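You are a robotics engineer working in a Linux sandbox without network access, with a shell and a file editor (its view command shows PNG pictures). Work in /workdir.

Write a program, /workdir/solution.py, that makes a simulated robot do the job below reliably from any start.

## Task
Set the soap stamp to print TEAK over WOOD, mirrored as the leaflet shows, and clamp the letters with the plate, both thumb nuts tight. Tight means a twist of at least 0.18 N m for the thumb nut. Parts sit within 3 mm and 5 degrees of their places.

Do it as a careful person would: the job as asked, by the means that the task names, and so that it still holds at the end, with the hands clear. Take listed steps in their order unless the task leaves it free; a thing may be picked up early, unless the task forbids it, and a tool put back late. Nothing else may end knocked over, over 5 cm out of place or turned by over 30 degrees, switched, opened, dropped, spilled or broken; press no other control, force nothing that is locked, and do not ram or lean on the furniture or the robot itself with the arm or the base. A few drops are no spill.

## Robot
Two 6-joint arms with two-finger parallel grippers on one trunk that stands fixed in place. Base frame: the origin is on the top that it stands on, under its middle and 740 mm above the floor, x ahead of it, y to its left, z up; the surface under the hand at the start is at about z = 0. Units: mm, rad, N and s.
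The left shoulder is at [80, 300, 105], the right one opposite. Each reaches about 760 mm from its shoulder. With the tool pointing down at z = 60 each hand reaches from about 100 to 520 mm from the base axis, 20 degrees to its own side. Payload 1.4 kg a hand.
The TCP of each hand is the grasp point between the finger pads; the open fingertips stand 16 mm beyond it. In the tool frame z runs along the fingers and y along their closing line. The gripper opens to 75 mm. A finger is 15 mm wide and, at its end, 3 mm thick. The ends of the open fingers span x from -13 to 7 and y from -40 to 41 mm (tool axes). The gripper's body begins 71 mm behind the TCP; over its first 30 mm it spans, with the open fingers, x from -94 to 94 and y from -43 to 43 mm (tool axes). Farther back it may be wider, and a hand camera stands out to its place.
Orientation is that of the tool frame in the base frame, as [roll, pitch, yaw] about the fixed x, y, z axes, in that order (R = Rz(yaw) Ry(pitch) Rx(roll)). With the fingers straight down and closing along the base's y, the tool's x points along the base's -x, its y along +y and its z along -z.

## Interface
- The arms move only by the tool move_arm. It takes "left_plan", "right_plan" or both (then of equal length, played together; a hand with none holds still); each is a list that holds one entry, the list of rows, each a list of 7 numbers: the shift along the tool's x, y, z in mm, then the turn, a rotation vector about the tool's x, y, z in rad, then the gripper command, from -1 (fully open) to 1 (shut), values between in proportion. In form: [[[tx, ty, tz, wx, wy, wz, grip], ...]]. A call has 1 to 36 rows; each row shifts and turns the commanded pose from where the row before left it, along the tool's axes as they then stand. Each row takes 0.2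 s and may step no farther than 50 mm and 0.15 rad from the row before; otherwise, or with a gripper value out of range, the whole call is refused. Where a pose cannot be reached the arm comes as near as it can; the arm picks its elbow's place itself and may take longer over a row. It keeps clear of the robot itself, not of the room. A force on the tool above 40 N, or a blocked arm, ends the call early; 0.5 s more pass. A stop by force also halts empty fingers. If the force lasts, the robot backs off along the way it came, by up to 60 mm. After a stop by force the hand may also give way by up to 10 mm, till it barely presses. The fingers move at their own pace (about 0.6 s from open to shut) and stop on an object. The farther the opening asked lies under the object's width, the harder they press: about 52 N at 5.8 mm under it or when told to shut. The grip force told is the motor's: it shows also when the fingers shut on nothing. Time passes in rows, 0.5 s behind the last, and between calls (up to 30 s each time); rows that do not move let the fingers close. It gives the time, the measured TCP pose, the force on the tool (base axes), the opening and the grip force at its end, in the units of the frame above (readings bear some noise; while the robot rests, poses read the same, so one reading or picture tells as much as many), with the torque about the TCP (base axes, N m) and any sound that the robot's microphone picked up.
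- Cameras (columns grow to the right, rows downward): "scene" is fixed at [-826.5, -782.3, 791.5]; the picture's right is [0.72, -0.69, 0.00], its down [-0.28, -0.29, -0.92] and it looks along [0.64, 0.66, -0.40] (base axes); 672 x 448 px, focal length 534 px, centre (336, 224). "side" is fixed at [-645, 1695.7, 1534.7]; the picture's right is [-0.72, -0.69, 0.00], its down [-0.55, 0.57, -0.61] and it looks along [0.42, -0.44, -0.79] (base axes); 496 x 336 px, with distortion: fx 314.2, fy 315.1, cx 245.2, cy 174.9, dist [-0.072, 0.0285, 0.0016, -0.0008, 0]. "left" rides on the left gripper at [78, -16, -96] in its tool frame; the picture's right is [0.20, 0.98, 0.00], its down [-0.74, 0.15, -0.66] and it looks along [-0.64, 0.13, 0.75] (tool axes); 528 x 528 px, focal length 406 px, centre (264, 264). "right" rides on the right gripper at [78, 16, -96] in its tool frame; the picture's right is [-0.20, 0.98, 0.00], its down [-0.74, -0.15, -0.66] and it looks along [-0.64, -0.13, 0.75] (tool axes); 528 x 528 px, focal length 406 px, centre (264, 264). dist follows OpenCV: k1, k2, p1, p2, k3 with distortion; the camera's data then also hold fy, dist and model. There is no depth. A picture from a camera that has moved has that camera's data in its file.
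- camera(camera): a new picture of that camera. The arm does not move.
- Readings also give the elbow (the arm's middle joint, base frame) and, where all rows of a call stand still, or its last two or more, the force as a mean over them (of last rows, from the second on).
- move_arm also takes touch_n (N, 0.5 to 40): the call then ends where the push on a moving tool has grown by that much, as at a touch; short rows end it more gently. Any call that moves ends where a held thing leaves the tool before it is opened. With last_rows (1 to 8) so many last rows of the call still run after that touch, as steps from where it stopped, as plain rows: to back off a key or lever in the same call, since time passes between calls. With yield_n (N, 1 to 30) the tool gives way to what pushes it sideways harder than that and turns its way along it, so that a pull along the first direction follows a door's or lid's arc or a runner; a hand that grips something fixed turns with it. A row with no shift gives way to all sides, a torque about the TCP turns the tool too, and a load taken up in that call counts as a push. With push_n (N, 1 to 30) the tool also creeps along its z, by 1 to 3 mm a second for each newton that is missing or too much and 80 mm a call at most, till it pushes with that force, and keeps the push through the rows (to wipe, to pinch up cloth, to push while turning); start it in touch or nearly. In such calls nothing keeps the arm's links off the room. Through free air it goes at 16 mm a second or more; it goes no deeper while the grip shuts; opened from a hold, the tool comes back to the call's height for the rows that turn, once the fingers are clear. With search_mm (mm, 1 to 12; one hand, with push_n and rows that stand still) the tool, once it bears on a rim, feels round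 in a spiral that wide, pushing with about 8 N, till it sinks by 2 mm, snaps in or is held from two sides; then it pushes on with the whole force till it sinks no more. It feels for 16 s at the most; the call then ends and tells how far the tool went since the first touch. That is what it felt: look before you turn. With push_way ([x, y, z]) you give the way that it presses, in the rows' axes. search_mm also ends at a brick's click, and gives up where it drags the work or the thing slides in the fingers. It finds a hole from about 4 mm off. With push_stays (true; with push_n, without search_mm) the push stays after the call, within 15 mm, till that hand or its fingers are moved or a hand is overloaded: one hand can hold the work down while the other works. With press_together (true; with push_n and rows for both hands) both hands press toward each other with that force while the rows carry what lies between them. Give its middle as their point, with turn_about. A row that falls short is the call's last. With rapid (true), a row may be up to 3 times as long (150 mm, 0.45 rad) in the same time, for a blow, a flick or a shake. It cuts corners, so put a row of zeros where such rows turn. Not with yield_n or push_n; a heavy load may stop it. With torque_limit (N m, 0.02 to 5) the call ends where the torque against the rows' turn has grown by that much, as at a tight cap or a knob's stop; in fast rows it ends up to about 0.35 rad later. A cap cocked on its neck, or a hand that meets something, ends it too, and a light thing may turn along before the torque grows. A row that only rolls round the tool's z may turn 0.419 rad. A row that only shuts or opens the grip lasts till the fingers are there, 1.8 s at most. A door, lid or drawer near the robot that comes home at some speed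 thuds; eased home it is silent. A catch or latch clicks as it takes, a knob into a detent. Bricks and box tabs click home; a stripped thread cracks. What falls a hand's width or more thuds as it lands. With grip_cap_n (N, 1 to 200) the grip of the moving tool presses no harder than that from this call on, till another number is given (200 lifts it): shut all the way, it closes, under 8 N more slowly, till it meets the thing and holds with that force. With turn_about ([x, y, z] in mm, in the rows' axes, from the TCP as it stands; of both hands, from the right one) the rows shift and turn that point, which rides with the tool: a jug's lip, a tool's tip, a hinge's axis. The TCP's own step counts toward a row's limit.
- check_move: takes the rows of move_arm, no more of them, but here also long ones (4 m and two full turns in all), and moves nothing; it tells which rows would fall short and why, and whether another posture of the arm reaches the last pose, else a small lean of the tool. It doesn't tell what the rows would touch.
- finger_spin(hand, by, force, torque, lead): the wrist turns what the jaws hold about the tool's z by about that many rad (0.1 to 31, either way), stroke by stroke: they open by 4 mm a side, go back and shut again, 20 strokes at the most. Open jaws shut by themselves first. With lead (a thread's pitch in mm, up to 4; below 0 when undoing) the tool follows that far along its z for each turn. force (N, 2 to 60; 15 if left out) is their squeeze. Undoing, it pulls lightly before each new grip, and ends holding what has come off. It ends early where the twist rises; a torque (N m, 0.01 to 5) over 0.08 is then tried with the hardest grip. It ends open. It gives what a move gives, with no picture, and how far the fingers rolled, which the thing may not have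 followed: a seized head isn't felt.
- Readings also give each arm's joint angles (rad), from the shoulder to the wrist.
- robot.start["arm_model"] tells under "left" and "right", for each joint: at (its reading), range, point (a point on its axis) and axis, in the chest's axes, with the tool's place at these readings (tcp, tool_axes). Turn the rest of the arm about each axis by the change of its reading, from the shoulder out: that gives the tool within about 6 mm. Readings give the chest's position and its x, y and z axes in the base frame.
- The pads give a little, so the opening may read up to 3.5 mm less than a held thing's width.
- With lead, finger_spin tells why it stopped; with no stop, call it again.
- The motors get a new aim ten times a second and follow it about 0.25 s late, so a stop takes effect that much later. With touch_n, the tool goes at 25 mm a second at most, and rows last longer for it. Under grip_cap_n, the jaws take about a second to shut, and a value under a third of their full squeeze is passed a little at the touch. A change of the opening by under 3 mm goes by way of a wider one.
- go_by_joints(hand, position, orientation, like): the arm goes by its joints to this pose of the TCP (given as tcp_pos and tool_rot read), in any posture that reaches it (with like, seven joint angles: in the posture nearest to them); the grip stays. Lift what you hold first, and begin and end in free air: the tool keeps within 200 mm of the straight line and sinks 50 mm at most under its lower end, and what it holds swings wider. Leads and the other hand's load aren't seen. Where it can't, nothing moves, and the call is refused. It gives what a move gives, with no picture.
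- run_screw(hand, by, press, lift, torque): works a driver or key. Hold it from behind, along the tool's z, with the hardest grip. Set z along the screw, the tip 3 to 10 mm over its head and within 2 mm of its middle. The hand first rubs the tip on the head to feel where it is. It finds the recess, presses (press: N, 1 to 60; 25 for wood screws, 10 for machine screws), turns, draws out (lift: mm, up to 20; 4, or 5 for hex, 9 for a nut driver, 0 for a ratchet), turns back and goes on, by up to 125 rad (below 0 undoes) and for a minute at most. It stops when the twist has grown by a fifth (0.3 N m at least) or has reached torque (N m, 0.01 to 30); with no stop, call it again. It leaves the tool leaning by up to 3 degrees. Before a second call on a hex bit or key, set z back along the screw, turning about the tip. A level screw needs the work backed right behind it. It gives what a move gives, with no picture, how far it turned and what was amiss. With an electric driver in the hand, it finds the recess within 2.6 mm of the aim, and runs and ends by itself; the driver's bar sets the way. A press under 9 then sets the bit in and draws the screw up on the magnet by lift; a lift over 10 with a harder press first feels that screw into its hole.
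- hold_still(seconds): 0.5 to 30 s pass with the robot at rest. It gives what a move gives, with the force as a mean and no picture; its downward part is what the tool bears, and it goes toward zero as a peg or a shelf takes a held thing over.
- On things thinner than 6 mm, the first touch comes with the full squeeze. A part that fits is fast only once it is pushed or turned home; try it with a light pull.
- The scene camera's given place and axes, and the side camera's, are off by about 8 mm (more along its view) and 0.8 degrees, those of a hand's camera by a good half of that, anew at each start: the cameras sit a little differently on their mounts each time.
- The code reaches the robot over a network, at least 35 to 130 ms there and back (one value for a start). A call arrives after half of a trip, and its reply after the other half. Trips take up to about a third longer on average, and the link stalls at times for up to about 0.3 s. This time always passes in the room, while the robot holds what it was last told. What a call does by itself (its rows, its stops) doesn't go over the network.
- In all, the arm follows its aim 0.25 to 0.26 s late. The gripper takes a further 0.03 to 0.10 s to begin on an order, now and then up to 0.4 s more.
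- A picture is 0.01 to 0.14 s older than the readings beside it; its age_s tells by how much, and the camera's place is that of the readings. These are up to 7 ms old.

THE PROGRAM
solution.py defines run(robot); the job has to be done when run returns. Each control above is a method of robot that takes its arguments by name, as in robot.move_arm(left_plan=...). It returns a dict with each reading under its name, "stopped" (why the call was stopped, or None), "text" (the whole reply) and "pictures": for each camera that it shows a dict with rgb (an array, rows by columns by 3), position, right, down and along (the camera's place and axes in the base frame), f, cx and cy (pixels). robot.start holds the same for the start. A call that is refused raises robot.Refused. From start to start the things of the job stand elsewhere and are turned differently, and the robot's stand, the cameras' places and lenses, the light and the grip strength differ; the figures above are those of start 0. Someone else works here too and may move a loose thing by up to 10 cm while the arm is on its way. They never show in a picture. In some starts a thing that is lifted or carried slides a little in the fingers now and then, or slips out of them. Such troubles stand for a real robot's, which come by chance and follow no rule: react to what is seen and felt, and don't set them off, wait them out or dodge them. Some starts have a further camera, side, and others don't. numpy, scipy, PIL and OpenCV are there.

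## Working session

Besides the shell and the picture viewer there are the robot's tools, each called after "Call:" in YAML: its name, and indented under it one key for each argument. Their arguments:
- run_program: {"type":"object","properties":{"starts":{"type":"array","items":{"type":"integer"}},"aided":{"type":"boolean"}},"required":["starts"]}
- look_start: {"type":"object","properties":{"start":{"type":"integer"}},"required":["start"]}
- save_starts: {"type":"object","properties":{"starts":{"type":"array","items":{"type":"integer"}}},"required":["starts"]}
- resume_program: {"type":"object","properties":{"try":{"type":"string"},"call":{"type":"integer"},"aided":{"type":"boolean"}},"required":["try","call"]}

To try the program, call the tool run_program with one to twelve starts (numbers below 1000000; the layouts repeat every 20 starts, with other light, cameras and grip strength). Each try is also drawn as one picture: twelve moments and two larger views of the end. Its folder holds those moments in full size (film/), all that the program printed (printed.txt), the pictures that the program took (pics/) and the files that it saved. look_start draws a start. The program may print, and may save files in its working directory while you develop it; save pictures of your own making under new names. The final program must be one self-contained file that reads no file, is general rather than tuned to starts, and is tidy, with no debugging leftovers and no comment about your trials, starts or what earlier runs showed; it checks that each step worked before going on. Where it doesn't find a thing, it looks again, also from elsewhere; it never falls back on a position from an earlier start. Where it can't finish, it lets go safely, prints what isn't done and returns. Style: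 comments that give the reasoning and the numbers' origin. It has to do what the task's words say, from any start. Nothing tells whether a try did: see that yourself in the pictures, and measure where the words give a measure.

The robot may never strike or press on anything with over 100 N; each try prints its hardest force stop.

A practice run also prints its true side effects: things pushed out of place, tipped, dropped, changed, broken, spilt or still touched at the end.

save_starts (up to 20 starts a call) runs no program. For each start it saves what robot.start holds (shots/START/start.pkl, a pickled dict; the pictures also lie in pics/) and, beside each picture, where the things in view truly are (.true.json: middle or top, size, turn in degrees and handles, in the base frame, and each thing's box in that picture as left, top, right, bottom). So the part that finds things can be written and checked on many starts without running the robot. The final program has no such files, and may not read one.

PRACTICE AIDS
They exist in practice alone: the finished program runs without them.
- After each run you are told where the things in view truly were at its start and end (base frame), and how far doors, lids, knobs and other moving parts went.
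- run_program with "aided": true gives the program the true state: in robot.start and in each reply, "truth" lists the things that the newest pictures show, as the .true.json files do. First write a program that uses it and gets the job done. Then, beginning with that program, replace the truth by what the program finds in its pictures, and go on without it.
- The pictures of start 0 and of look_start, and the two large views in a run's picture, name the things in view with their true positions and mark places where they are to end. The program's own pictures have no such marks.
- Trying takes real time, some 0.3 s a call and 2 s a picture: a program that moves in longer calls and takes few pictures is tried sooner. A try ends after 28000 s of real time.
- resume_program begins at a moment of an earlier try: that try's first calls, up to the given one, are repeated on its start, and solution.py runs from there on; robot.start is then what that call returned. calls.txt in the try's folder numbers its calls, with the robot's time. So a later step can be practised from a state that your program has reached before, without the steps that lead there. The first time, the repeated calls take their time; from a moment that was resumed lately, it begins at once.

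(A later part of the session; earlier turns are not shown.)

```bash
cd /workdir; cat src/h_plan.py
```

```text
# ----------------------------------------------------------------------------------------------
# Choosing grips, places to change the grip, and points of view
# ----------------------------------------------------------------------------------------------

STRAIGHT = 18.0         # mm that the hand comes straight along its fingers

# How the hand comes to a grip: turned off it by a skew, how wide open, and with what room to spare.
Approach = collections.namedtuple("Approach", "skew opening room")
# How a thing is to be taken; direct tells whether that grip can bring it to its goal.
Plan = collections.namedtuple("Plan", "arm grip approach direct")


class Grips:
    """The ways to hold a shape: poses of the tool in its frame, and how much each is disliked."""

    def __init__(self, shape, width, yaws, pitches, places):
        """The places are those of the pads' middle, as (aside, height); the first is the best."""
        self.shape, self.width, self.opening = shape, width, width + 13
        self.points = hand_points(self.opening)
        pitches = sorted({sign * pitch for sign in (-1, 1) for pitch in pitches})
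        choices = list(itertools.product(yaws, pitches, places))
        self.places_each = len(places)
        self.dislike = np.array([abs(pitch) / 40 + np.abs(np.subtract(place, places[0])) @ (0.1, 0.2)
                                 for _, pitch, place in choices])
        self.poses = np.array([lying_flat(0, 0, height, yaw * DEG) @ pose(aside * X, turn(pitch * DEG * Y) @ DOWN)
                               @ pose(-PAD) for yaw, pitch, (aside, height) in choices])
        if shape is BLOCK:
            self.poses = np.array([shifted(grip, min(self.too_near_foot(grip), 6) * Z) for grip in self.poses])
            self.dislike[[self.too_near_foot(grip) > 3 for grip in self.poses]] = np.inf
        self.standing = np.array([self.can_stand(grip) for grip in self.poses])
        # Where there is no room otherwise, the fingers come less wide, or askew, as a small part turns
        # into line when they close; at the last, their tips may brush the ground.
        skews = sorted(itertools.product((0, -15, 15, -25, 25, -34, 34), [0], (0, -22, 22)), key=norm)[1:] if width < 40 else []
        self.approaches = [Approach(pose(), self.opening, 1.2), Approach(pose(), width + 7, 1.2)]
        self.approaches += [Approach(turn_about(PAD, np.array(skew) * DEG), width + 16, 1.2) for skew in skews]
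        self.approaches += [Approach(pose(), width + 8, room) for room in (-1, -2.5)]

    def too_near_foot(self, grip):
        """Across its foot a block is wider than its body, so there the fingers are to keep 7.5 mm off the foot."""
        x, _, z = apply(grip, self.points[:, :3]).T
        gap = np.hypot(np.maximum(np.abs(x) - BODY / 2, 0), np.maximum(z - FOOT_TOP, 0)).min()
        return max(7.5 - gap, 0) * abs(grip[1, 1])

    def over_spot(self, grip, up=Z):
        """The tool's pose, over a spot, that lets the part come to rest with this side up.

        Tilted by over 40 degrees the hand's body would meet the ground. So the part may be let go
        on an edge, leaning by up to 0.7 of the angle at which it would topple the other way.
        """
        shape, rest = self.shape, self.shape.resting(up)
        axis = unit(np.cross((rest @ grip)[:3, 2], -Z))
        sole = np.split(shape.solids[0], 2)[0] - shape.middle
        toppling = np.arctan2((sole @ np.cross(axis, Z)).max(), -sole[0, 2]) if up[2] > 0.9 else 24 * DEG
        lean = np.clip(np.arccos(np.clip(-grip[:3, 2] @ up, -1, 1)) - 38 * DEG, 0, 0.7 * toppling)
        return shape.grounded(pose(rotation=turn(axis * lean)) @ rest) @ grip

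    def can_stand(self, grip):
        return grip[2, 2] < 0.2 and clearance(placed(self.over_spot(grip), self.points)) > 1.2


# The tips go 12 mm down a block, 9 mm down a nut's wheel, across two of its flats, and 2.5 mm past
# the plate's underside, unless it lies on the board.
GRIPS = {BLOCK: Grips(BLOCK, BODY, range(0, 360, 90), (0, 8, 16, 24, 34, 44, 50, 56, 62, 72, 84, 96, 110, 125, 140),
                      [(aside, 25) for aside in (0, -3, 3, -5.5, 5.5)] + [(aside, 17) for aside in (0, -4, 4)]),
         NUT: Grips(NUT, NUT_WIDTH, range(15, 360, 30), (0, 8, 16, 28, 40, 52, 66, 78, 90, 110, 140, 150),
                    [(1.5, 12), (0, 6)]),
         PLATE: Grips(PLATE, PLATE_SIZE[1], (0, 180), (0, 8, 16), [(0, 2.5), (-8, 2.5), (8, 2.5), (0, 6.5)])}


def strain(arm, tools, ways):
    """Cost of coming near the joints' limits at these poses, or on the way in; infinite beyond them.

    Each of the ways makes the poses on the way from the poses at its end.
    """
    margin = np.min([arm.margin(tools)] + [arm.margin(way(tools)) for way in ways], axis=0)
    return np.where((margin > SAFE_MARGIN) & arm.keeps_off_robot(tools), 8 * np.maximum(0.2 - margin, 0), np.inf)


def drawn_back(tools):
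    return tools @ pose(-STRAIGHT * Z)


def moved_by(offset):
    return lambda tools: pose(offset) @ tools


def crowding(room, points, tool, ways, needed=1.2):
    """Cost of the hand's coming near other things at this pose or on the way in."""
    least = np.inf
    for there in [tool] + [way(tool) for way in ways]:
        least = min(least, room(placed(there, points)))
        if least < needed:
            return np.inf
    return 0.4 * max(0, 5 - least)


class Goal:
    """Where a part is to end: frames that are as good as one another, and the way in to them."""

    def __init__(self, frames, ways, width, opening, steepest, camera_side=np.zeros(3)):
        self.frames, self.ways, self.opening, self.steepest = frames, ways, opening, steepest
        self.points = np.vstack([hand_points(width), hand_points(opening)])     # holding it, and letting go
        self.camera_side = camera_side      # where the hand's camera should stand, seen from the part

    def costs(self, arm, room, grips):
        """For each of these grips, the cost of the best frame and which one that is."""
        tools = np.array(self.frames)[:, None] @ grips
        costs = strain(arm, tools, self.ways) + np.where(-grips[:, 2, 2] > np.cos(self.steepest), 0, np.inf)
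        costs += 0.7 * (norm(self.camera_side) - tools[..., :3, 0] @ self.camera_side)
        best = costs.argmin(0)
        costs = costs.min(0)
        for i in np.flatnonzero(np.isfinite(costs)):
            costs[i] += crowding(room, self.points, tools[best[i], i], self.ways)
        return costs, best


class Planner:
    """Plans one carry of a thing: to its goal, or to a spot from which that is nearer."""

    CHANGE = 3.0        # the cost of setting a thing down and taking it anew

    def __init__(self, arms, bench, thing, goal):
        self.arms, self.bench, self.thing, self.goal = arms, bench, thing, goal
        self.grips, self.room = GRIPS[thing.shape], bench.obstacles(thing)
        self.finals = {arm: goal.costs(arm, self.room, self.grips.poses)[0] + self.grips.dislike for arm in arms}

    def pick_costs(self, arm, approach):
        frame = self.bench.settled(self.thing)
        tools, points = frame @ self.grips.poses @ approach.skew, hand_points(approach.opening)
        costs = strain(arm, tools, [drawn_back]) + 0.5 * (1 + tools[:, 2, 2]) + np.where(tools[:, 2, 2] < -0.5, 0, np.inf)
        for i in np.flatnonzero(np.isfinite(costs)):
            costs[i] += crowding(self.room, points, tools[i], [drawn_back], approach.room)
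        for side, bad in self.thing.bad_grips:
            alike = np.einsum("nij,ij->n", tools[:, :3, :3], bad[:3, :3]) > 2.9
            costs += 2.5 * alike * (side == arm.side and norm(bad[:3, 3] - frame[:3, 3]) < 50)
        # The more often it has failed, the more the choice is left to chance, so that it differs.
        failures = len(self.thing.bad_grips)
        return costs + np.random.default_rng(failures).uniform(0, 0.6 * failures, len(costs))

    def choose_grip(self):
        """A plan, or None where no hand can take the thing."""
        for approach in self.grips.approaches:
            picks = {arm: self.pick_costs(arm, approach) for arm in self.arms}
            arm = min(self.arms, key=lambda one: (picks[one] + self.finals[one]).min())
            totals = picks[arm] + self.finals[arm]
            if totals.min() > self.CHANGE:
                holds = [hold for one in self.arms for hold in self.holds(one, picks[one] + self.grips.dislike, 30)]
                cost, hold, _ = self.choose_spot(holds)
                if cost + self.CHANGE < totals.min():
                    return Plan(*hold[:2], approach, False)
            if np.isfinite(totals.min()):
                return Plan(arm, self.grips.poses[totals.argmin()], approach, True)
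        return None

    def holds(self, arm, costs, count):
        """So many holds of least cost, as (arm, grip, cost), each with another turn of the tool."""
        best = costs.reshape(-1, self.grips.places_each).argmin(1) + np.arange(0, len(costs), self.grips.places_each)
        return [(arm, self.grips.poses[i], costs[i]) for i in sorted(best, key=costs.item)[:count] if costs[i] < np.inf]

    @staticmethod
    def onward(frames, holds):
        """For a thing at each of these frames, the cost of the best of these holds and the tool's pose in it."""
        if not holds:
            return np.full(len(frames), np.inf), frames
        costs = np.array([strain(arm, frames @ grip, [drawn_back]) + cost for arm, grip, cost in holds])
        return costs.min(0), frames @ np.array([grip for _, grip, _ in holds])[costs.argmin(0)]

    def choose_spot(self, holds):
        """The least cost of setting the thing down from one of these holds, that hold, and the tool's pose."""
        best, grips, spots = (np.inf, None, None), self.grips, self.bench.free_spots(self.thing)
        if not (holds and len(spots)):
            return best
        costs, next_tools = self.onward(spots, [hold for arm in self.arms for hold in self.holds(arm, self.finals[arm], 6)])
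        # Where the goal can't be reached from a spot, a spot near one from which it can is the next best.
        good = np.unique(spots[np.isfinite(costs), :3, 3], axis=0)
        remote = np.linalg.norm(spots[:, None, :3, 3] - good, axis=-1).min(1, initial=900) / 50
        endings = [(grips.over_spot(hold[1]), hold, np.minimum(costs, 3 * self.CHANGE + remote), costs, next_tools)
                   for hold in holds if grips.can_stand(hold[1])]
        if not (self.thing.upright and endings):
            # It may also be laid on its side, turned so that a slanting grip can stand it up.
            sides = [up for up in grips.shape.ups if abs(up[2]) < 0.3]
            nearest = [np.argmin(np.array(sides) @ grip[:3, 2]) for _, grip, _ in holds] if sides else []
            for i in set(nearest):
                lying = grips.shape.resting(sides[i])
                slanting = [0 if stands and clearance(placed(lying @ grip, grips.points)) > 2.5 else np.inf
                            for grip, stands in zip(grips.poses, grips.standing)] + grips.dislike
                costs, next_tools = self.onward(spots @ lying, [hold for arm in self.arms for hold in self.holds(arm, slanting, 4)])
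                endings += [(grips.over_spot(hold[1], sides[i]), hold, costs + 5 * self.CHANGE + remote, costs, next_tools)
                            for hold, side in zip(holds, nearest) if side == i]
        detour = np.linalg.norm(spots[:, :3, 3] - self.goal.frames[0][:3, 3], axis=1) / 400
        ways = [drawn_back, moved_by(15 * Z)]
        totals = np.array([cost + strain(arm, spots @ over_spot, ways) + rest + detour
                           for over_spot, (arm, _, cost), rest, _, _ in endings])
        # Crowding is slow to work out and only adds to the cost, so the cheapest are tried first.
        for flat in np.argsort(totals, axis=None)[:4000]:
            if totals.flat[flat] >= best[0]:
                break
            (over_spot, hold, _, costs, next_tools), i = endings[flat // len(spots)], flat % len(spots)
            total = totals.flat[flat] + crowding(self.room, grips.points, spots[i] @ over_spot, ways)
            if total + costs[i] < np.inf:
                total += crowding(self.room, grips.points, next_tools[i], [drawn_back])
            if total < best[0]:
                best = total, hold, spots[i] @ over_spot
        return best


# Poses of the tool that have the origin in view, a little under the fingertips in the picture.
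VIEWS = {side: np.array([
    pose(rotation=turn(yaw * DEG * Z) @ turn(-tilt * DEG * Y) @ turn(lean * DEG * X) @ DOWN)
    @ pose(-MOUNT[side][:3, 3] - distance * np.array([-np.sin(24 * DEG), 0, np.cos(24 * DEG)]))
    for yaw in range(0, 360, 15) for tilt in (-30, -15, 0, 15, 30, 45) for lean in (-20, 0, 20)
    for distance in (200, 235, 280, 340)]) for side in HANDED}


def choose_view(arms, bench, point, earlier, slants, normal=Z, searching=False):
    """An arm and a pose for a look at a point: close, unlike the earlier poses, and within a range
    of degrees from the normal. Seen from straight above, a flat face may mirror the lamp.

    In a search it is rather the pose that shows most of what has not been searched.
    """
    options = []
    for arm in arms:
        tools = pose(point) @ VIEWS[arm.side]
        cameras = tools @ inverse(arm.hand)
        rays = cameras[:, :3, 3] - point
        slant = np.degrees(np.arccos(np.clip(unit(rays) @ normal, -1, 1)))
        costs = (strain(arm, tools, []) + np.abs(slant - np.clip(slant, *slants)) / 8
                 + 0.25 * np.abs(arm.joints_for(tools) - arm.joints).max(1)
                 + np.where(tools[:, 2, 3] > TRAVEL_HEIGHT + 18, 0, np.inf))
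        costs += -3 * newly_seen(arm, bench, cameras) if searching else np.linalg.norm(rays, axis=1) / 100
        for other in earlier:
            costs += 3 * np.exp(2.5 * (np.einsum("nij,ij->n", tools[:, :3, :3], other[:3, :3]) - 3)
                                - ((tools - other)[:, :3, 3] ** 2).sum(1) / 200 ** 2)
        options += [(costs[i], arm, tools[i]) for i in np.argsort(costs)[:150] if np.isfinite(costs[i])]
    room, points = bench.obstacles(), hand_points(FULL_OPENING)
    for _, arm, tool in sorted(options, key=lambda option: option[0]):
        if (room(placed(tool, points)) > 15
                and not bench.behind_leaflet((tool @ inverse(arm.hand))[:3, 3], point)[0]):
            return arm, tool
    return None, None


def newly_seen(arm, bench, cameras):
    """For each pose of the camera, how many unsearched cells it shows, as a share of the most."""
    rays = cameras[:, None, :3, 3] - bench.cells[bench.wanting > 0]
    shot = arm.open_shot
    pixels = shot.project(np.eye(4), np.einsum("nci,nij->ncj", -rays, cameras[:, :3, :3]).reshape(-1, 3))
    shown = shot.look_up(shot.well_inside(shot.open_view()), pixels).reshape(rays.shape[:2])
    counts = (shown & plain_to_see(rays)).sum(1)
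    return counts / max(counts.max(), 1)
```

```bash
cd /workdir; cat src/i_job.py
```

```text
# ----------------------------------------------------------------------------------------------
# Getting to know the bench, and taking and carrying things
# ----------------------------------------------------------------------------------------------

class Failure(Exception):
    """The job can't be finished."""


class Worker:
    """Both arms with their cameras: what every step of the job has in common."""

    def __init__(self, robot):
        self.robot, self.bench = robot, Bench()
        self.arms = [Arm(robot, side, self.bench) for side in ("right", "left")]
        self.holder_views = []      # arm, joint readings and fit of each calibration picture
        self.search_poses = []

    def go(self, arm, tool):
        for other in self.arms:
            if other is not arm:
                other.park()
        arm.travel(tool)

    # Calibration

    def survey(self):
        """Looks round from near the arms' bases, as the leaflet and the wall may stand anywhere farther out."""
        shots = []
        for arm in self.arms:
            own = [arm.shoot()]
            for place in ((25, 240, 160), (50, 240, 160), (75, 240, 160), (65, 130, 140), (35, 130, 140), (5, 130, 140)):
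                arm.travel(arm.facing(*place))
                own.append(arm.shoot())
            arm.hand, arm.open_shot = fit_fingers(own).frame, own[0]
            for shot in own:
                arm.place_camera(shot)
            # The fingers are of a neutral dark grey.
            fingers = cv2.erode(own[0].finger_mask(), np.ones((9, 9), np.uint8)) > 0
            arm.white = np.median([shot.raw[fingers].mean(0) for shot in own], axis=0)
            for shot in own:
                shot.balance(arm.white)
            shots += [(arm, shot) for shot in own]
        score, holder = search_flat([shot for _, shot in shots], HOLDER, HOLDER_TOP, (350, 0), 350)[0]
        if score < 0.4:
            raise Failure("the holder is not to be seen")
        # The stamp faces the one who sets it.
        self.bench.set_holder(holder if holder[:2, 1] @ holder[:2, 3] > 0 else holder @ pose(rotation=turn(np.pi * Z)))
        for arm in self.arms[::-1]:
            shots += [(arm, shot) for shot in self.view_holder(arm)]
        self.bench.things.append(Thing(PLATE, self.bench.on_rests))
        self.bench.search_anew()
        for arm, shot in shots:
            arm.place_camera(shot)
            self.bench.take_in(shot, shot.open_view())
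        dbg("survey", self)  #DBG

    def view_holder(self, arm):
        """Calibrates an arm on pictures of the holder from five unlike poses."""
        shots, poses, good = [], [], 0
        while good < 5 and len(poses) < 12:
            if self.face(self.bench.holder[:3, 3], poses, (15, 45), arms=[arm]) is None:
                continue
            shot = arm.shoot()
            shots.append(shot)
            guess = self.bench.holder
            if good < 2:
                guess = search_flat([shot], HOLDER, HOLDER_TOP, guess[:2, 3], 60)[0][1]
                guess = guess @ pose(rotation=turn(np.pi * Z * (guess[:3, 1] @ self.bench.holder[:3, 1] < 0)))
            fit = fit_shape(shot, HOLDER, shot.seen_from_here(guess), weights(10, 10, 15, 0.06, 0.06, 0.07), 25, restarts=12)
            dbg("fit", "calib", shot, HOLDER, fit)  #DBG
            if fit.share > 0.75 and fit.matched > 80:
                good += 1
                self.holder_views.append((arm, shot.joints, fit))
                self.calibrate()
        if good < 2:
            raise Failure(f"the {arm.side} hand's camera does not make out the holder")
        return shots

    def calibrate(self):
        """Finds the joints' offsets and the holder's place that agree best with all its pictures."""
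        spreads, usual = np.tile(ERROR_SPREADS, 2), np.tile(USUAL_ERRORS, 2)
        # Beside the fit's own error there is the play of the joints: 0.4 mm and 0.002 rad.
        play = np.diag(np.square([0.4] * 3 + [0.002] * 3))
        roots = [np.linalg.cholesky(np.linalg.inv(np.linalg.inv(fit.information + 1e-6 * np.eye(6)) + play)).T
                 for _, _, fit in self.holder_views]

        def misses(values):
            holder = lying_flat(*values[-3:-1], HOLDER_TOP, values[-1])
            errors = dict(zip(self.arms, values[:-3].reshape(2, -1)))
            return np.concatenate([(values[:-3] - usual) / spreads] + [
                root @ difference(fit.frame, arm.hand @ inverse(arm.tool_at(joints, errors[arm])) @ holder)
                for root, (arm, joints, fit) in zip(roots, self.holder_views)])

        start = np.r_[self.arms[0].errors, self.arms[1].errors, self.bench.holder[:2, 3], yaw_of(self.bench.holder)]
        values = least_squares(misses, start, loss="soft_l1", f_scale=2, x_scale=np.r_[spreads, 10, 10, 0.04], max_nfev=25).x
        for arm, errors in zip(self.arms, values[:-3].reshape(2, -1)):
            arm.errors = errors
        self.bench.set_holder(lying_flat(*values[-3:-1], HOLDER_TOP, values[-1]))
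        dbg("calib", self, misses(values))  #DBG

    # Looking

    def look(self, arm, target=None):
        """Takes a picture and brings the bench up to date. Returns whether it shows the target."""
        shot = arm.shoot()
        return self.bench.take_in(shot, self.view_past_load(arm, shot), target)

    @staticmethod
    def view_past_load(arm, shot):
        if arm.held is None:
            return shot.open_view()
        return shot.open_view([(shot.hand @ inverse(arm.grip), arm.held.shape)], 13)

    def face(self, point, earlier, slants, arms=None, **wishes):
        """Brings an open hand's camera before a point, and returns that arm, if any gets there.

        The pose is unlike the earlier ones, and is added to them.
        """
        for _ in range(3):
            arm, tool = choose_view(arms or self.arms, self.bench, point, earlier, slants, **wishes)
            if arm is None:
                break
            earlier.append(tool)
            try:
                self.go(arm, tool)
            except Setback:
                continue
            if arm.width < FULL_OPENING - 5:
                arm.set_opening(FULL_OPENING)
            return arm
        earlier.append(np.eye(4))
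        return None

    def look_at(self, thing):
        """Its face tells which part it is; how it lies is better seen from above."""
        normal = Z if thing.looks else unit(thing.frame[:3, 2] + 0.3 * Z)
        arm = self.face(thing.middle, thing.looks, (20, 32), normal=normal)
        return arm is not None and self.look(arm, thing)

    def search_further(self):
        """Looks at the nearest part of the bench that has not been searched. Returns whether there is any."""
        bench = self.bench
        cells, wanted = bench.cells[bench.wanting > 0], bench.wanting.copy()
        if len(cells):
            point = cells[np.linalg.norm(cells - bench.last_loss, axis=1).argmin()]
            arm = self.face(point, self.search_poses, (20, 45), searching=True)
            # A part is at least as large as a cell, and the next search covers what this one skips.
            near = np.linalg.norm(bench.cells - point, axis=1) < (35 if arm else 70)
            if arm is not None:
                self.look(arm)
            bench.wanting -= near & (bench.wanting == wanted)
        return len(cells) > 0

    def seek(self, shape, letter=None):
        """A loose thing of that shape and letter. Reads doubtful letters, then searches the bench."""
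        for _ in range(2):
            while True:
                things = self.bench.loose(shape)
                fitting = [thing for thing in things if thing.known and thing.letter == letter]
                if fitting:
                    # One that has fallen on the holder is in the way there.
                    return max(fitting, key=lambda thing: (self.bench.ground_at(thing.middle) > BOARD_TOP,
                                                           -len(thing.bad_grips), thing.upright, thing.worth))
                doubtful = sorted((thing for thing in things if not thing.known), reverse=True,
                                  key=lambda thing: (thing.letter == letter, -len(thing.looks), thing.worth))
                unread = [thing for thing in doubtful if len(thing.looks) < 2 + thing.upright]
                # A lying block is stood up to be read; one that seems to bear another letter only at the last.
                lying = [thing for thing in doubtful if not thing.upright and thing.worth > 0.0015]
                likely = [thing for thing in lying if thing.letter == letter or thing.lead < 2 * SURE]
                if unread:
                    self.look_at(unread[0])
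                elif likely:
                    return likely[0]
                elif not self.search_further():
                    break
            if lying:
                return lying[0]
            self.bench.search_anew(self.bench.last_loss)
        raise Failure("the next part is not to be found")

    # Taking and setting down

    def plan_for(self, thing, goal):
        plan = Planner(self.arms, self.bench, thing, goal).choose_grip()
        dbg("plan", thing, plan)  #DBG
        if plan is None:
            self.look_at(thing)
            raise Setback("no hand can take it")
        return plan

    def take(self, thing, plan, letter=None):
        """Closes in on a thing, looking anew at each stage since it may be moved meanwhile, and lifts it."""
        arm, grip, opening = plan.arm, plan.grip @ plan.approach.skew, plan.approach.opening
        planned = thing.frame
        # Drawn back along its fingers, the hand has the thing in view however it is tilted.
        room, points = self.bench.obstacles(), hand_points(FULL_OPENING)
        lookouts = [planned @ grip @ pose(-back * Z) for back in (65, 50, 35)]
        lookouts = [tool for tool in lookouts if arm.margin(tool) > SAFE_MARGIN and crowding(room, points, tool, []) < 1]
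        try:
            self.go(arm, (lookouts + [planned @ grip @ pose(-STRAIGHT * Z)])[0])
        except Setback:
            thing.bad_grips.append((arm.side, planned @ grip))
            raise
        for stage in range(4):
            if not self.look(arm, thing):
                thing.worth = 0.0
                if thing in self.bench.things:
                    thing.bad_grips.append((arm.side, planned @ grip))
                    if not self.look_at(thing) and len(thing.bad_grips) > 2 and thing in self.bench.things:
                        self.bench.things.remove(thing)
                raise Setback("it is not where it was")
            change = difference(planned, thing.frame)
            dbg("take", thing, change)  #DBG
            if norm(change[:3]) > 25 or norm(change[3:]) > 0.3 or thing.known and thing.letter != letter:
                raise Setback("it lies otherwise than it seemed to")
            ready = drawn_back(thing.frame @ grip)
            if stage and norm(difference(arm.tool, ready)[:3]) < 5:
                break
            arm.order_opening(opening)
            arm.travel(ready, opening)
        if self.bench.obstacles(thing)(placed(self.bench.settled(thing) @ grip, hand_points(opening))) < plan.approach.room - 1.2:
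            raise Setback("there is no room for the fingers")
        goal = thing.frame @ grip
        arm.glide(goal @ pose(-12 * Z), goal, pace=5)
        miss = difference(arm.tool, goal)
        if norm(miss[:3]) < 4:
            arm.set_opening(0)
        dbg("grip", arm, miss)  #DBG
        if not arm.closed_on(GRIPS[thing.shape].width):
            thing.bad_grips.append((arm.side, goal))
            self.let_go(arm, opening + 4)
            raise Setback("the fingers did not close on it")
        arm.held = thing
        arm.grip = arm.first_grip = plan.grip @ inverse(goal) @ arm.tool
        self.bench.things.remove(thing)
        arm.lift(12)
        self.check_hold(arm, arm.shoot())

    def measure_hold(self, arm, shot, loose=1):
        """Measures how the thing lies in the fingers, where it may slide by about loose mm. Returns whether it is seen."""
        shape = arm.held.shape
        guess = shot.hand @ inverse(arm.grip)
        # Its like would be taken for a part of it, and the letters stand out of the plate's windows.
        view = shot.open_view([(shot.seen_from_here(thing.frame), thing.shape)
                               for thing in self.bench.things if thing.shape in (shape, BLOCK)])
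        if shape is not PLATE:
            view |= shot.open_view() & (cv2.erode(shot.cover([(guess, shape)], 1), np.ones((7, 7), np.uint8)) > 0)
        # The pads fix it along their closing line and against turning about any other line.
        to_tool = np.kron(np.eye(2), arm.grip[:3, :3].T)
        trust = to_tool.T @ weights(1.5 * loose, 1.0, 1.0 * loose, 0.02, 0.03 * loose, 0.02) @ to_tool
        # It may have stayed put, moved a little, or slipped down. A fit for the one ends on other edges
        # if the other is true, so all are tried. The farther it has moved, the better it has to match.
        best, best_score = None, 0
        for slip, reach, restarts in ((0, 2, 0), (0, 8, 3), (5, 8, 3)):
            start = shot.seen_from_here(shifted(shot.camera @ guess, -slip * Z))
            fit = fit_shape(shot, shape, start, trust, reach * loose, view, restarts * loose)
            strayed, moved = (norm(apply(frame, shape.middle) - apply(fit.frame, shape.middle)) for frame in (start, guess))
            score = fit.share - 0.04 * strayed / loose - 0.015 * slip
            credible = fit.matched > 50 or (fit.share > 0.4 if moved < 2.5 else fit.share > 0.6 and fit.matched > 18)
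            dbg("fit", "hold%d%d" % (slip, reach), shot, shape, fit, guess) if not credible else None  #DBG
            if credible and score > best_score:
                best, best_score = fit, score
            if best_score > 0.85:
                break
        if best is not None:
            dbg("fit", "hold", shot, shape, best, guess)  #DBG
            arm.grip = inverse(best.frame) @ shot.hand
        return best is not None

    def check_hold(self, arm, shot, strictly=False):
        """Strictly, it is not enough that the fingers feel the thing."""
        if arm.dropped:
            raise Setback("it has slipped out of the fingers")
        if not (self.measure_hold(arm, shot) or self.measure_hold(arm, shot, 5)) and strictly:
            raise Setback("it is not seen in the fingers")

    def let_go(self, arm, opening):
        """Opens the fingers where they are and draws them back."""
        if arm.held is not None:
            arm.held.frame, arm.held.worth = arm.load, 0.002
            self.bench.things.append(arm.held)
            arm.held = None
        arm.set_opening(opening)
        back = drawn_back(arm.tool)
        arm.glide(back if arm.margin(back) > 0 else shifted(arm.tool, 10 * Z))

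    def set_down(self, arm, goal):
        """Sets what the hand holds on a free spot, chosen with the next grip in mind."""
        thing, opening = arm.held, GRIPS[arm.held.shape].opening
        for _ in range(4):
            tool = Planner(self.arms, self.bench, thing, goal).choose_spot([(arm, arm.grip, 0.0)])[2]
            if tool is None:
                break
            grip, spot = arm.grip, tool @ inverse(arm.grip)
            ground = apply(spot, thing.shape.corners)[:, 2].min()
            thing.bad_spots.append(spot[:3, 3])
            self.go(arm, shifted(tool, 15 * Z))
            shot = arm.shoot()
            self.check_hold(arm, shot)
            self.bench.take_in(shot, self.view_past_load(arm, shot))
            tool = shifted(tool, (ground - apply(tool @ inverse(arm.grip), thing.shape.corners)[:, 2].min()) * Z)
            free = crowding(self.bench.obstacles(), arm.outline(opening), shifted(tool, 4 * Z), [], 0)
            if norm(difference(grip, arm.grip)[3:]) < 0.1 and np.isfinite(free):
                # The arm gives about 0.6 mm for each newton, so it needs no stop on the force.
                arm.glide(shifted(tool, 8 * Z), shifted(tool, -4 * Z), pace=3, pressing=True)
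                dbg("down", arm, tool)  #DBG
                arm.glide(shifted(arm.tool, -0.5 * Z), pace=4, pressing=True)
                self.let_go(arm, opening + 4)
                # From an edge it drops onto a face.
                standing = lying_flat(*thing.frame[:2, 3], ground, yaw_of(thing.frame))
                thing.frame = standing if thing.frame[2, 2] > 0.5 else thing.shape.levelled(thing.frame)
                thing.looks, thing.bad_grips, thing.bad_spots = [], [], []
                return
        raise Setback("there is no free spot to set a part down")

    def fetch(self, shape, goal, letter=None):
        """Returns an arm that holds such a thing in a grip that can bring it to the goal."""
        for _ in range(5):
            thing = self.seek(shape, letter)
            plan = self.plan_for(thing, goal)
            self.take(thing, plan, letter)
            if plan.direct and thing.known:
                return plan.arm
            self.set_down(plan.arm, goal)
        raise Setback("it does not come to lie well in the hand")

    def persist(self, step, goal, *arguments):
        """Tries a step till it works. After a setback the hands are emptied, so that it can begin anew."""
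        for _ in range(12):
            try:
                for arm in self.arms:
                    self.empty(arm, goal)
                return step(goal, *arguments)
            except Setback as setback:
                trouble = setback
                dbg("note", "SETBACK", setback)  #DBG
        raise Failure(trouble)

    def empty(self, arm, goal):
        if arm.dropped:
            arm.held = None
            self.bench.search_anew(arm.tool[:3, 3])
        if arm.held is not None:
            self.set_down(arm, goal)

    def withdraw(self):
        """Lets go of anything still held, low over what is under it, and brings the hands clear."""
        for arm in self.arms:
            with contextlib.suppress(Setback):
                if arm.held is not None and not arm.dropped:
                    lowest = apply(arm.load, arm.held.shape.corners)[:, 2].min()
                    lower = shifted(arm.tool, (self.bench.ground_at(arm.tool[:3, 3]) - lowest - 2) * Z)
                    arm.send(arm.rows_through([forward(arm.side, arm.joints_for(lower))], 5), touch_n=6)
                    self.let_go(arm, arm.width + 12)
            try:
                arm.park()
            except Setback:
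                arm.held = None
                arm.lift(60)
```

```bash
cd /workdir; cat src/g_arm.py src/d_kin.py; cat /tmp/w1.py
```

```text
# ----------------------------------------------------------------------------------------------
# An arm
# ----------------------------------------------------------------------------------------------

TRAVEL_HEIGHT = 72.0        # for the lowest point in the hand: the set letters reach up to 53 mm
PAD = np.array([-1.5, 0.0, 11.0])       # middle of the part of the pads that grips, in the tool's frame
SAFE_MARGIN = 0.035         # rad from a joint's limit; the commanded pose is known to about 0.01


# Where an arm truly is differs from its readings by offsets of the six joints, a nudge of the tool
# and a nudge of the whole arm. Gravity bends the shoulder down and tips the trunk a little.
USUAL_ERRORS = np.r_[0, 0.015, 0, 0, 0, 0, 1.3, 0, -1.5, 0, 0, 0, 0, 0, 0, 0, -0.014, 0]
ERROR_SPREADS = np.r_[[0.025] * 6, [0.8] * 3, [0.003] * 3, 5, 3, 2, 0.005, 0.01, 0.015]


class Setback(Exception):
    """A step went wrong, but can be begun anew."""


class Arm:
    """Poses are true ones, as well as the calibration knows them, unless they are called readings."""

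    def __init__(self, robot, side, bench):
        self.robot, self.side, self.bench = robot, side, bench
        self.errors = USUAL_ERRORS
        self.hand, self.white = inverse(MOUNT[side]), np.ones(3)
        self.order = -1.0                   # the gripper's command
        self.held, self.grip = None, None   # the thing in the hand, and the tool's pose in its frame
        self.first_grip = None              # that pose as the fingers closed
        self.take_readings(robot.start)
        self.aim = self.reading             # the reading that the present command should give
        self.astray = False                 # whether the last move ended far from its aim
        self.open_shot = None               # any picture with the fingers open

    def take_readings(self, reply):
        position, angles = reply[self.side + "_tcp_pos"], reply[self.side + "_tool_rot"]
        self.reading = pose(position, Rotation.from_euler("xyz", angles).as_matrix())
        self.width = reply[self.side + "_width"]
        self.force, self.torque = np.array(reply[self.side + "_ft_force"]), np.array(reply[self.side + "_torque"])

    def tool_at(self, joints, errors=None):
        errors = self.errors if errors is None else errors
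        return nudged(nudged(np.eye(4), errors[12:]) @ forward(self.side, joints + errors[:6]), errors[6:12])

    def joints_for(self, tools):
        of_tool, of_arm = (inverse(nudged(np.eye(4), nudge)) for nudge in (self.errors[6:12], self.errors[12:]))
        return backward(self.side, of_arm @ tools @ of_tool) - self.errors[:6]

    @property
    def joints(self):
        return backward(self.side, self.reading)

    @property
    def tool(self):
        return self.tool_at(self.joints)

    @property
    def load(self):
        """The frame of the thing in the hand."""
        return self.tool @ inverse(self.grip)

    @property
    def dropped(self):
        return self.held is not None and self.width < 6

    def closed_on(self, width):
        """The pads give: the opening may read up to 3.5 mm less than the width."""
        return -4.5 < self.width - width < 2

    @property
    def slid(self):
        """Whether the thing has moved so far in the fingers that it has to be taken anew."""
        return (norm(apply(self.grip, PAD) - apply(self.first_grip, PAD)) > 5.5
                or norm(difference(self.grip, self.first_grip)[3:]) > 14 * DEG)

    def margin(self, tools):
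        joints = self.joints_for(tools)
        return np.minimum(joints - LOWEST, HIGHEST - joints).min(-1)

    def keeps_off_robot(self, tools):
        """Whether the forearm stays clear of the mast, and the hand of the other arm."""
        other = BASE[self.side][:2] * (1, -1)
        wrists = tools[..., :3, 3] - tools[..., :3, :3] @ WRIST_TO_TCP
        room = np.minimum(*(np.linalg.norm(place[..., :2] - other, axis=-1) for place in (wrists, tools[..., :3, 3])))
        return (room > 220) & (self.joints_for(tools)[..., 0] < 80 * DEG)

    def outline(self, opening=None):
        """The points of the hand and of what it holds, in the tool's frame."""
        points = hand_points(self.width if opening is None else opening)
        if self.held is None:
            return points
        load = apply(inverse(self.grip), np.vstack([self.held.shape.corners, self.held.shape.edges[::5, :3]]))
        return np.vstack([points, np.c_[load, np.zeros(len(load))]])

    # Pictures

    def shoot(self):
        shot = Shot(self.robot.camera(camera=self.side)["pictures"][self.side], self.side, self.width, self.white)
        self.reading = shot.reading @ inverse(MOUNT[self.side])
        self.place_camera(shot)
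        return shot

    def place_camera(self, shot):
        shot.hand = self.hand
        shot.joints = backward(self.side, shot.reading @ inverse(MOUNT[self.side]))
        shot.camera = self.tool_at(shot.joints) @ inverse(self.hand)

    # Moves

    def send(self, rows, pressing=False, **options):
        """Plays rows, 36 to a call. Returns the last reply; its "stopped" tells of an early end."""
        for start in range(0, len(rows), 36):
            part = [[float(value) for value in row] for row in rows[start:start + 36]]
            try:
                reply = self.robot.move_arm(**{self.side + "_plan": [part]}, **options)
            except self.robot.Refused as refusal:
                raise Setback(refusal) from refusal
            self.take_readings(reply)
            way = [self.aim]
            for row in part:
                way += [nudged(way[-1], np.array(row[:6]) * share) for share in np.linspace(0, 1, 9)[1:]]
            if reply["stopped"]:    # the command stays on the rows' line, as far as the tool got
                self.aim = min(way, key=lambda there: norm(difference(there, self.reading) * (1, 1, 1, 300, 300, 300)))
                break
            self.aim = way[-1]
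        # The soft joints come to rest about 1 mm off at random, and more with a load. So the aim
        # is drawn only part of the way to where they rest, unless the arm has found its own way.
        lag = difference(self.aim, self.reading)
        dbg("lag", self, lag, reply)  #DBG
        self.astray = norm(lag[:3]) > 14 or norm(lag[3:]) > 0.07
        self.aim = nudged(self.aim, lag * (1 if self.astray else 0 if pressing else 0.4))
        return reply

    def rows_through(self, readings, pace):
        """Rows from the commanded pose through these poses, slower at both ends. Pace is in mm a row."""
        poses = [self.aim, *readings]
        steps = [difference(a, b) for a, b in zip(poses, poses[1:])]
        lengths = np.r_[0, np.cumsum([max(norm(s[:3]), 300 * norm(s[3:]), 1e-6) for s in steps])]
        marks = [0.0]
        while marks[-1] < lengths[-1]:
            marks.append(marks[-1] + min(pace, 6 + 0.7 * marks[-1], 4 + 0.45 * (lengths[-1] - marks[-1])))
        rows, here = [], self.aim
        for mark in np.array(marks[1:]) * lengths[-1] / marks[-1]:
            i = min(np.searchsorted(lengths, mark, side="right"), len(steps)) - 1
            there = nudged(poses[i], steps[i] * (mark - lengths[i]) / (lengths[i + 1] - lengths[i]))
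            rows.append([*difference(here, there), self.order])
            here = there
        return rows

    def glide(self, *tools, pace=12.0, **options):
        """A short move in straight lines. Returns whether it ended at a limit of the torque."""
        if self.margin(np.array(tools)).min() < 0:
            raise Setback("that pose is out of reach")
        rows = self.rows_through([forward(self.side, self.joints_for(tool)) for tool in tools], pace)
        stopped = self.send(rows + [[0] * 6 + [self.order]], **options)["stopped"]
        if stopped and ("torque_limit" not in options or self.dropped):
            raise Setback(stopped)
        return bool(stopped)

    def lift(self, height):
        points = np.zeros((1, 4))
        way = self.raised(self.joints, points, self.tool[2, 3] + height)
        self.send(self.rows_through([forward(self.side, joints) for joints in way[1:]], 12) + [[0] * 6 + [self.order]])
        if self.dropped:
            raise Setback("it has slipped out of the fingers")

    def relax(self):
        """Takes the command back to where the tool is, so that it presses on nothing."""
        self.glide(self.tool, pace=4, pressing=True)

    def order_opening(self, opening):
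        """The fingers go to that opening during the next move."""
        self.order = float(np.clip(1 - opening / (FULL_OPENING / 2), -1, 1))

    def set_opening(self, opening):
        self.order_opening(opening)
        self.send([[0] * 6 + [self.order]], pressing=True)

    def raised(self, joints, points, height=TRAVEL_HEIGHT):
        """Joint angles step by step up to that height: straight up, or else from the shoulder."""
        way = [joints]
        while len(way) < 40:
            tool = self.tool_at(way[-1])
            lacking = height - clearance(placed(tool, points))
            if lacking < 1:
                break
            higher = shifted(tool, min(lacking, 8) * Z)
            way.append(self.joints_for(higher) if self.margin(higher) > SAFE_MARGIN else way[-1] - (0, 0.015, 0, 0, 0, 0))
        return way

    def route(self, goal, opening=None):
        """Joint angles up, over and down to the goal that keep off all known things, or None."""
        points, room = self.outline(opening), self.bench.obstacles(self.held)
        # Within a few millimetres sideways there is no need to go up first.
        height = TRAVEL_HEIGHT if norm((goal - self.tool)[:2, 3]) > 45 or norm(difference(self.tool, goal)[3:]) > 0.3 else 0
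        up, down = self.raised(self.joints, points, height), self.raised(self.joints_for(goal), points, height)[::-1]

        def room_at(joints):
            return room(placed(self.tool_at(joints), points))

        def drawn_in(joints, radius):
            middle = backward(self.side, pose(BASE[self.side] + (radius, 0, 50), DOWN))
            return np.r_[joints[0], middle[1:5], joints[5]]

        if any(room_at(joints) < min(1.0, room_at(end) - 1) for way, end in ((up, up[0]), (down, down[-1])) for joints in way):
            return None
        needed = min(10, room_at(up[-1]) - 1, room_at(down[0]) - 1)
        detours = [[]] + [[drawn_in(joints, radius) for joints in ends] for radius in (300, 230, 150)
                          for ends in ([down[0]], [up[-1]], [up[-1], down[0]])]
        for detour in detours:
            corners, over = [up[-1], *detour, down[0]], []
            for a, b in zip(corners, corners[1:]):
                over += [self.raised(joints, points, height)[-1]
                         for joints in np.linspace(a, b, 2 + int(np.abs(b - a).max() / 0.05))[1:]]
            if all(room_at(joints) > needed for joints in over):
                return up[1:] + over + down[1:]
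        return None

    def travel(self, goal, opening=None):
        way = self.route(goal, opening) if self.margin(goal) > 0 else None
        if way is None:
            raise Setback("there is no free way")
        rows = self.rows_through([forward(self.side, joints) for joints in way], 42.0 if self.held is None else 30.0)
        reply = self.send(rows + [[0] * 6 + [self.order]] * 2)
        if reply["stopped"] or self.astray:
            raise Setback(reply["stopped"] or "the arm does not get there")

    def facing(self, azimuth, radius, height):
        """Fingers down, by the readings, at a place round the arm's base. The azimuth counts inwards."""
        swing = turn(HANDED[self.side] * azimuth * DEG * Z)
        reading = pose(BASE[self.side] * (1, 1, 0) + swing @ (radius, 0, height), swing @ DOWN)
        return self.tool_at(backward(self.side, reading))

    def park(self):
        """Out of the other arm's way, and clear of the work and of the wall."""
        room, points = self.bench.obstacles(), hand_points(FULL_OPENING)
        goal = max((self.facing(azimuth, 170, 160) for azimuth in (-40, -20, 0)),
                   key=lambda tool: min(10, room(placed(tool, points))))
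        if norm(self.tool[:3, 3] - goal[:3, 3]) > 40:
            self.travel(goal)
# ----------------------------------------------------------------------------------------------
# The arms' geometry, from robot.start["arm_model"] taken back to zero angles
# ----------------------------------------------------------------------------------------------

BASE = {side: np.array([60.0, -300.0 * sign, 105.0]) for side, sign in HANDED.items()}
SHOULDER, UPPER_ARM, FOREARM, WRIST_DROP = 20.0, 264.0, np.array([245.0, 0, 60.0]), 74.0
WRIST_TO_TCP = np.array([44.0, 0, 166.3])
LOWEST = np.array([-2.583, -1.536, 0.45, -1.536, 0.035, -2.059])      # at 0.24 the elbow is straight
HIGHEST = np.array([3.019, 2.059, 3.054, 1.536, 3.107, 2.059])
DOWN = np.diag([-1.0, 1.0, -1.0])       # fingers down, the camera looking along the base's x


def forward(side, joints):
    sign = HANDED[side]
    swing, shoulder, elbow, bend, lean, roll = joints
    pitch = turn((shoulder + elbow + bend - np.pi) * Y)
    wrist = (SHOULDER * X + turn(shoulder * Y) @ (UPPER_ARM * Z)
             + turn((shoulder + elbow - np.pi / 2) * Y) @ FOREARM - pitch @ (WRIST_DROP * Z))
    tool = pitch @ turn(-sign * (lean - np.pi / 2) * X) @ turn(-sign * roll * Z) @ DOWN
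    return pose(BASE[side], turn(sign * swing * Z)) @ pose(wrist + tool @ WRIST_TO_TCP, tool)


def corner_angle(side, other_side, opposite):
    return np.arccos(np.clip((side ** 2 + other_side ** 2 - opposite ** 2) / (2 * side * other_side), -1, 1))


def backward(side, tool):
    """Joint angles for a tool pose, or for an array of them. Out of reach, the elbow is past its limit."""
    sign = HANDED[side]
    wrist = tool[..., :3, 3] - tool[..., :3, :3] @ WRIST_TO_TCP - BASE[side]
    swing = np.arctan2(wrist[..., 1], wrist[..., 0])
    axes = tool[..., :3, :3] @ DOWN
    cos, sin = np.cos(swing)[..., None], np.sin(swing)[..., None]
    ahead, across = cos * axes[..., 0, :] + sin * axes[..., 1, :], cos * axes[..., 1, :] - sin * axes[..., 0, :]
    pitch = np.arctan2(ahead[..., 2], axes[..., 2, 2])
    lean, roll = -np.arcsin(np.clip(across[..., 2], -1, 1)), np.arctan2(across[..., 0], across[..., 1])
    out = np.hypot(wrist[..., 0], wrist[..., 1]) - SHOULDER + WRIST_DROP * np.sin(pitch)
    up = wrist[..., 2] + WRIST_DROP * np.cos(pitch)
    span, forearm = np.hypot(out, up), norm(FOREARM)
    shoulder = np.arctan2(out, up) - corner_angle(UPPER_ARM, span, forearm)
    elbow = np.pi - corner_angle(UPPER_ARM, forearm, span) + np.arctan2(FOREARM[2], FOREARM[0])
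    return np.stack([sign * swing, shoulder, elbow, pitch + np.pi - shoulder - elbow,
                     np.pi / 2 - sign * lean, -sign * roll], -1)


def dbg(*a):pass
exec(open('/workdir/dev/lib.py').read())
for run,pic in (('023_start107',85),('023_start114',114),('022_start94',142)):
    j,truth=load_state(f'/workdir/runs/{run}/state_plate.pkl');m=[m for m in load_run(run) if m['pic']==pic][0]
    a=[a for a in j.arms if a.side==m['side']][0]
    tool=m['camera']@m['hand'];load=tool@inverse(m['grip'])
    print(run,apply(inverse(j.bench.holder),load[:3,3]))
    d=-(apply(inverse(j.bench.holder),load[:3,3])[2]-12)
    j.bench.things=[t for t in j.bench.things if not(t.shape is NUT and not t.in_place)]
    room=j.bench.obstacles();pts=hand_points(NUT_OPENING)
    for k in range(-7,8):
        T=shifted(turn_about(load[:3,3],-k*FLAT*Z)@tool,d*Z)
        P=placed(T,pts);r=[room(p[None]) for p in P]
        print(k,(a.joints_for(T)/DEG).round(),'margin %.3f'%a.margin(T),a.keeps_off_robot(T),'room %.1f'%room(P),pts[np.argmin(r)])
```

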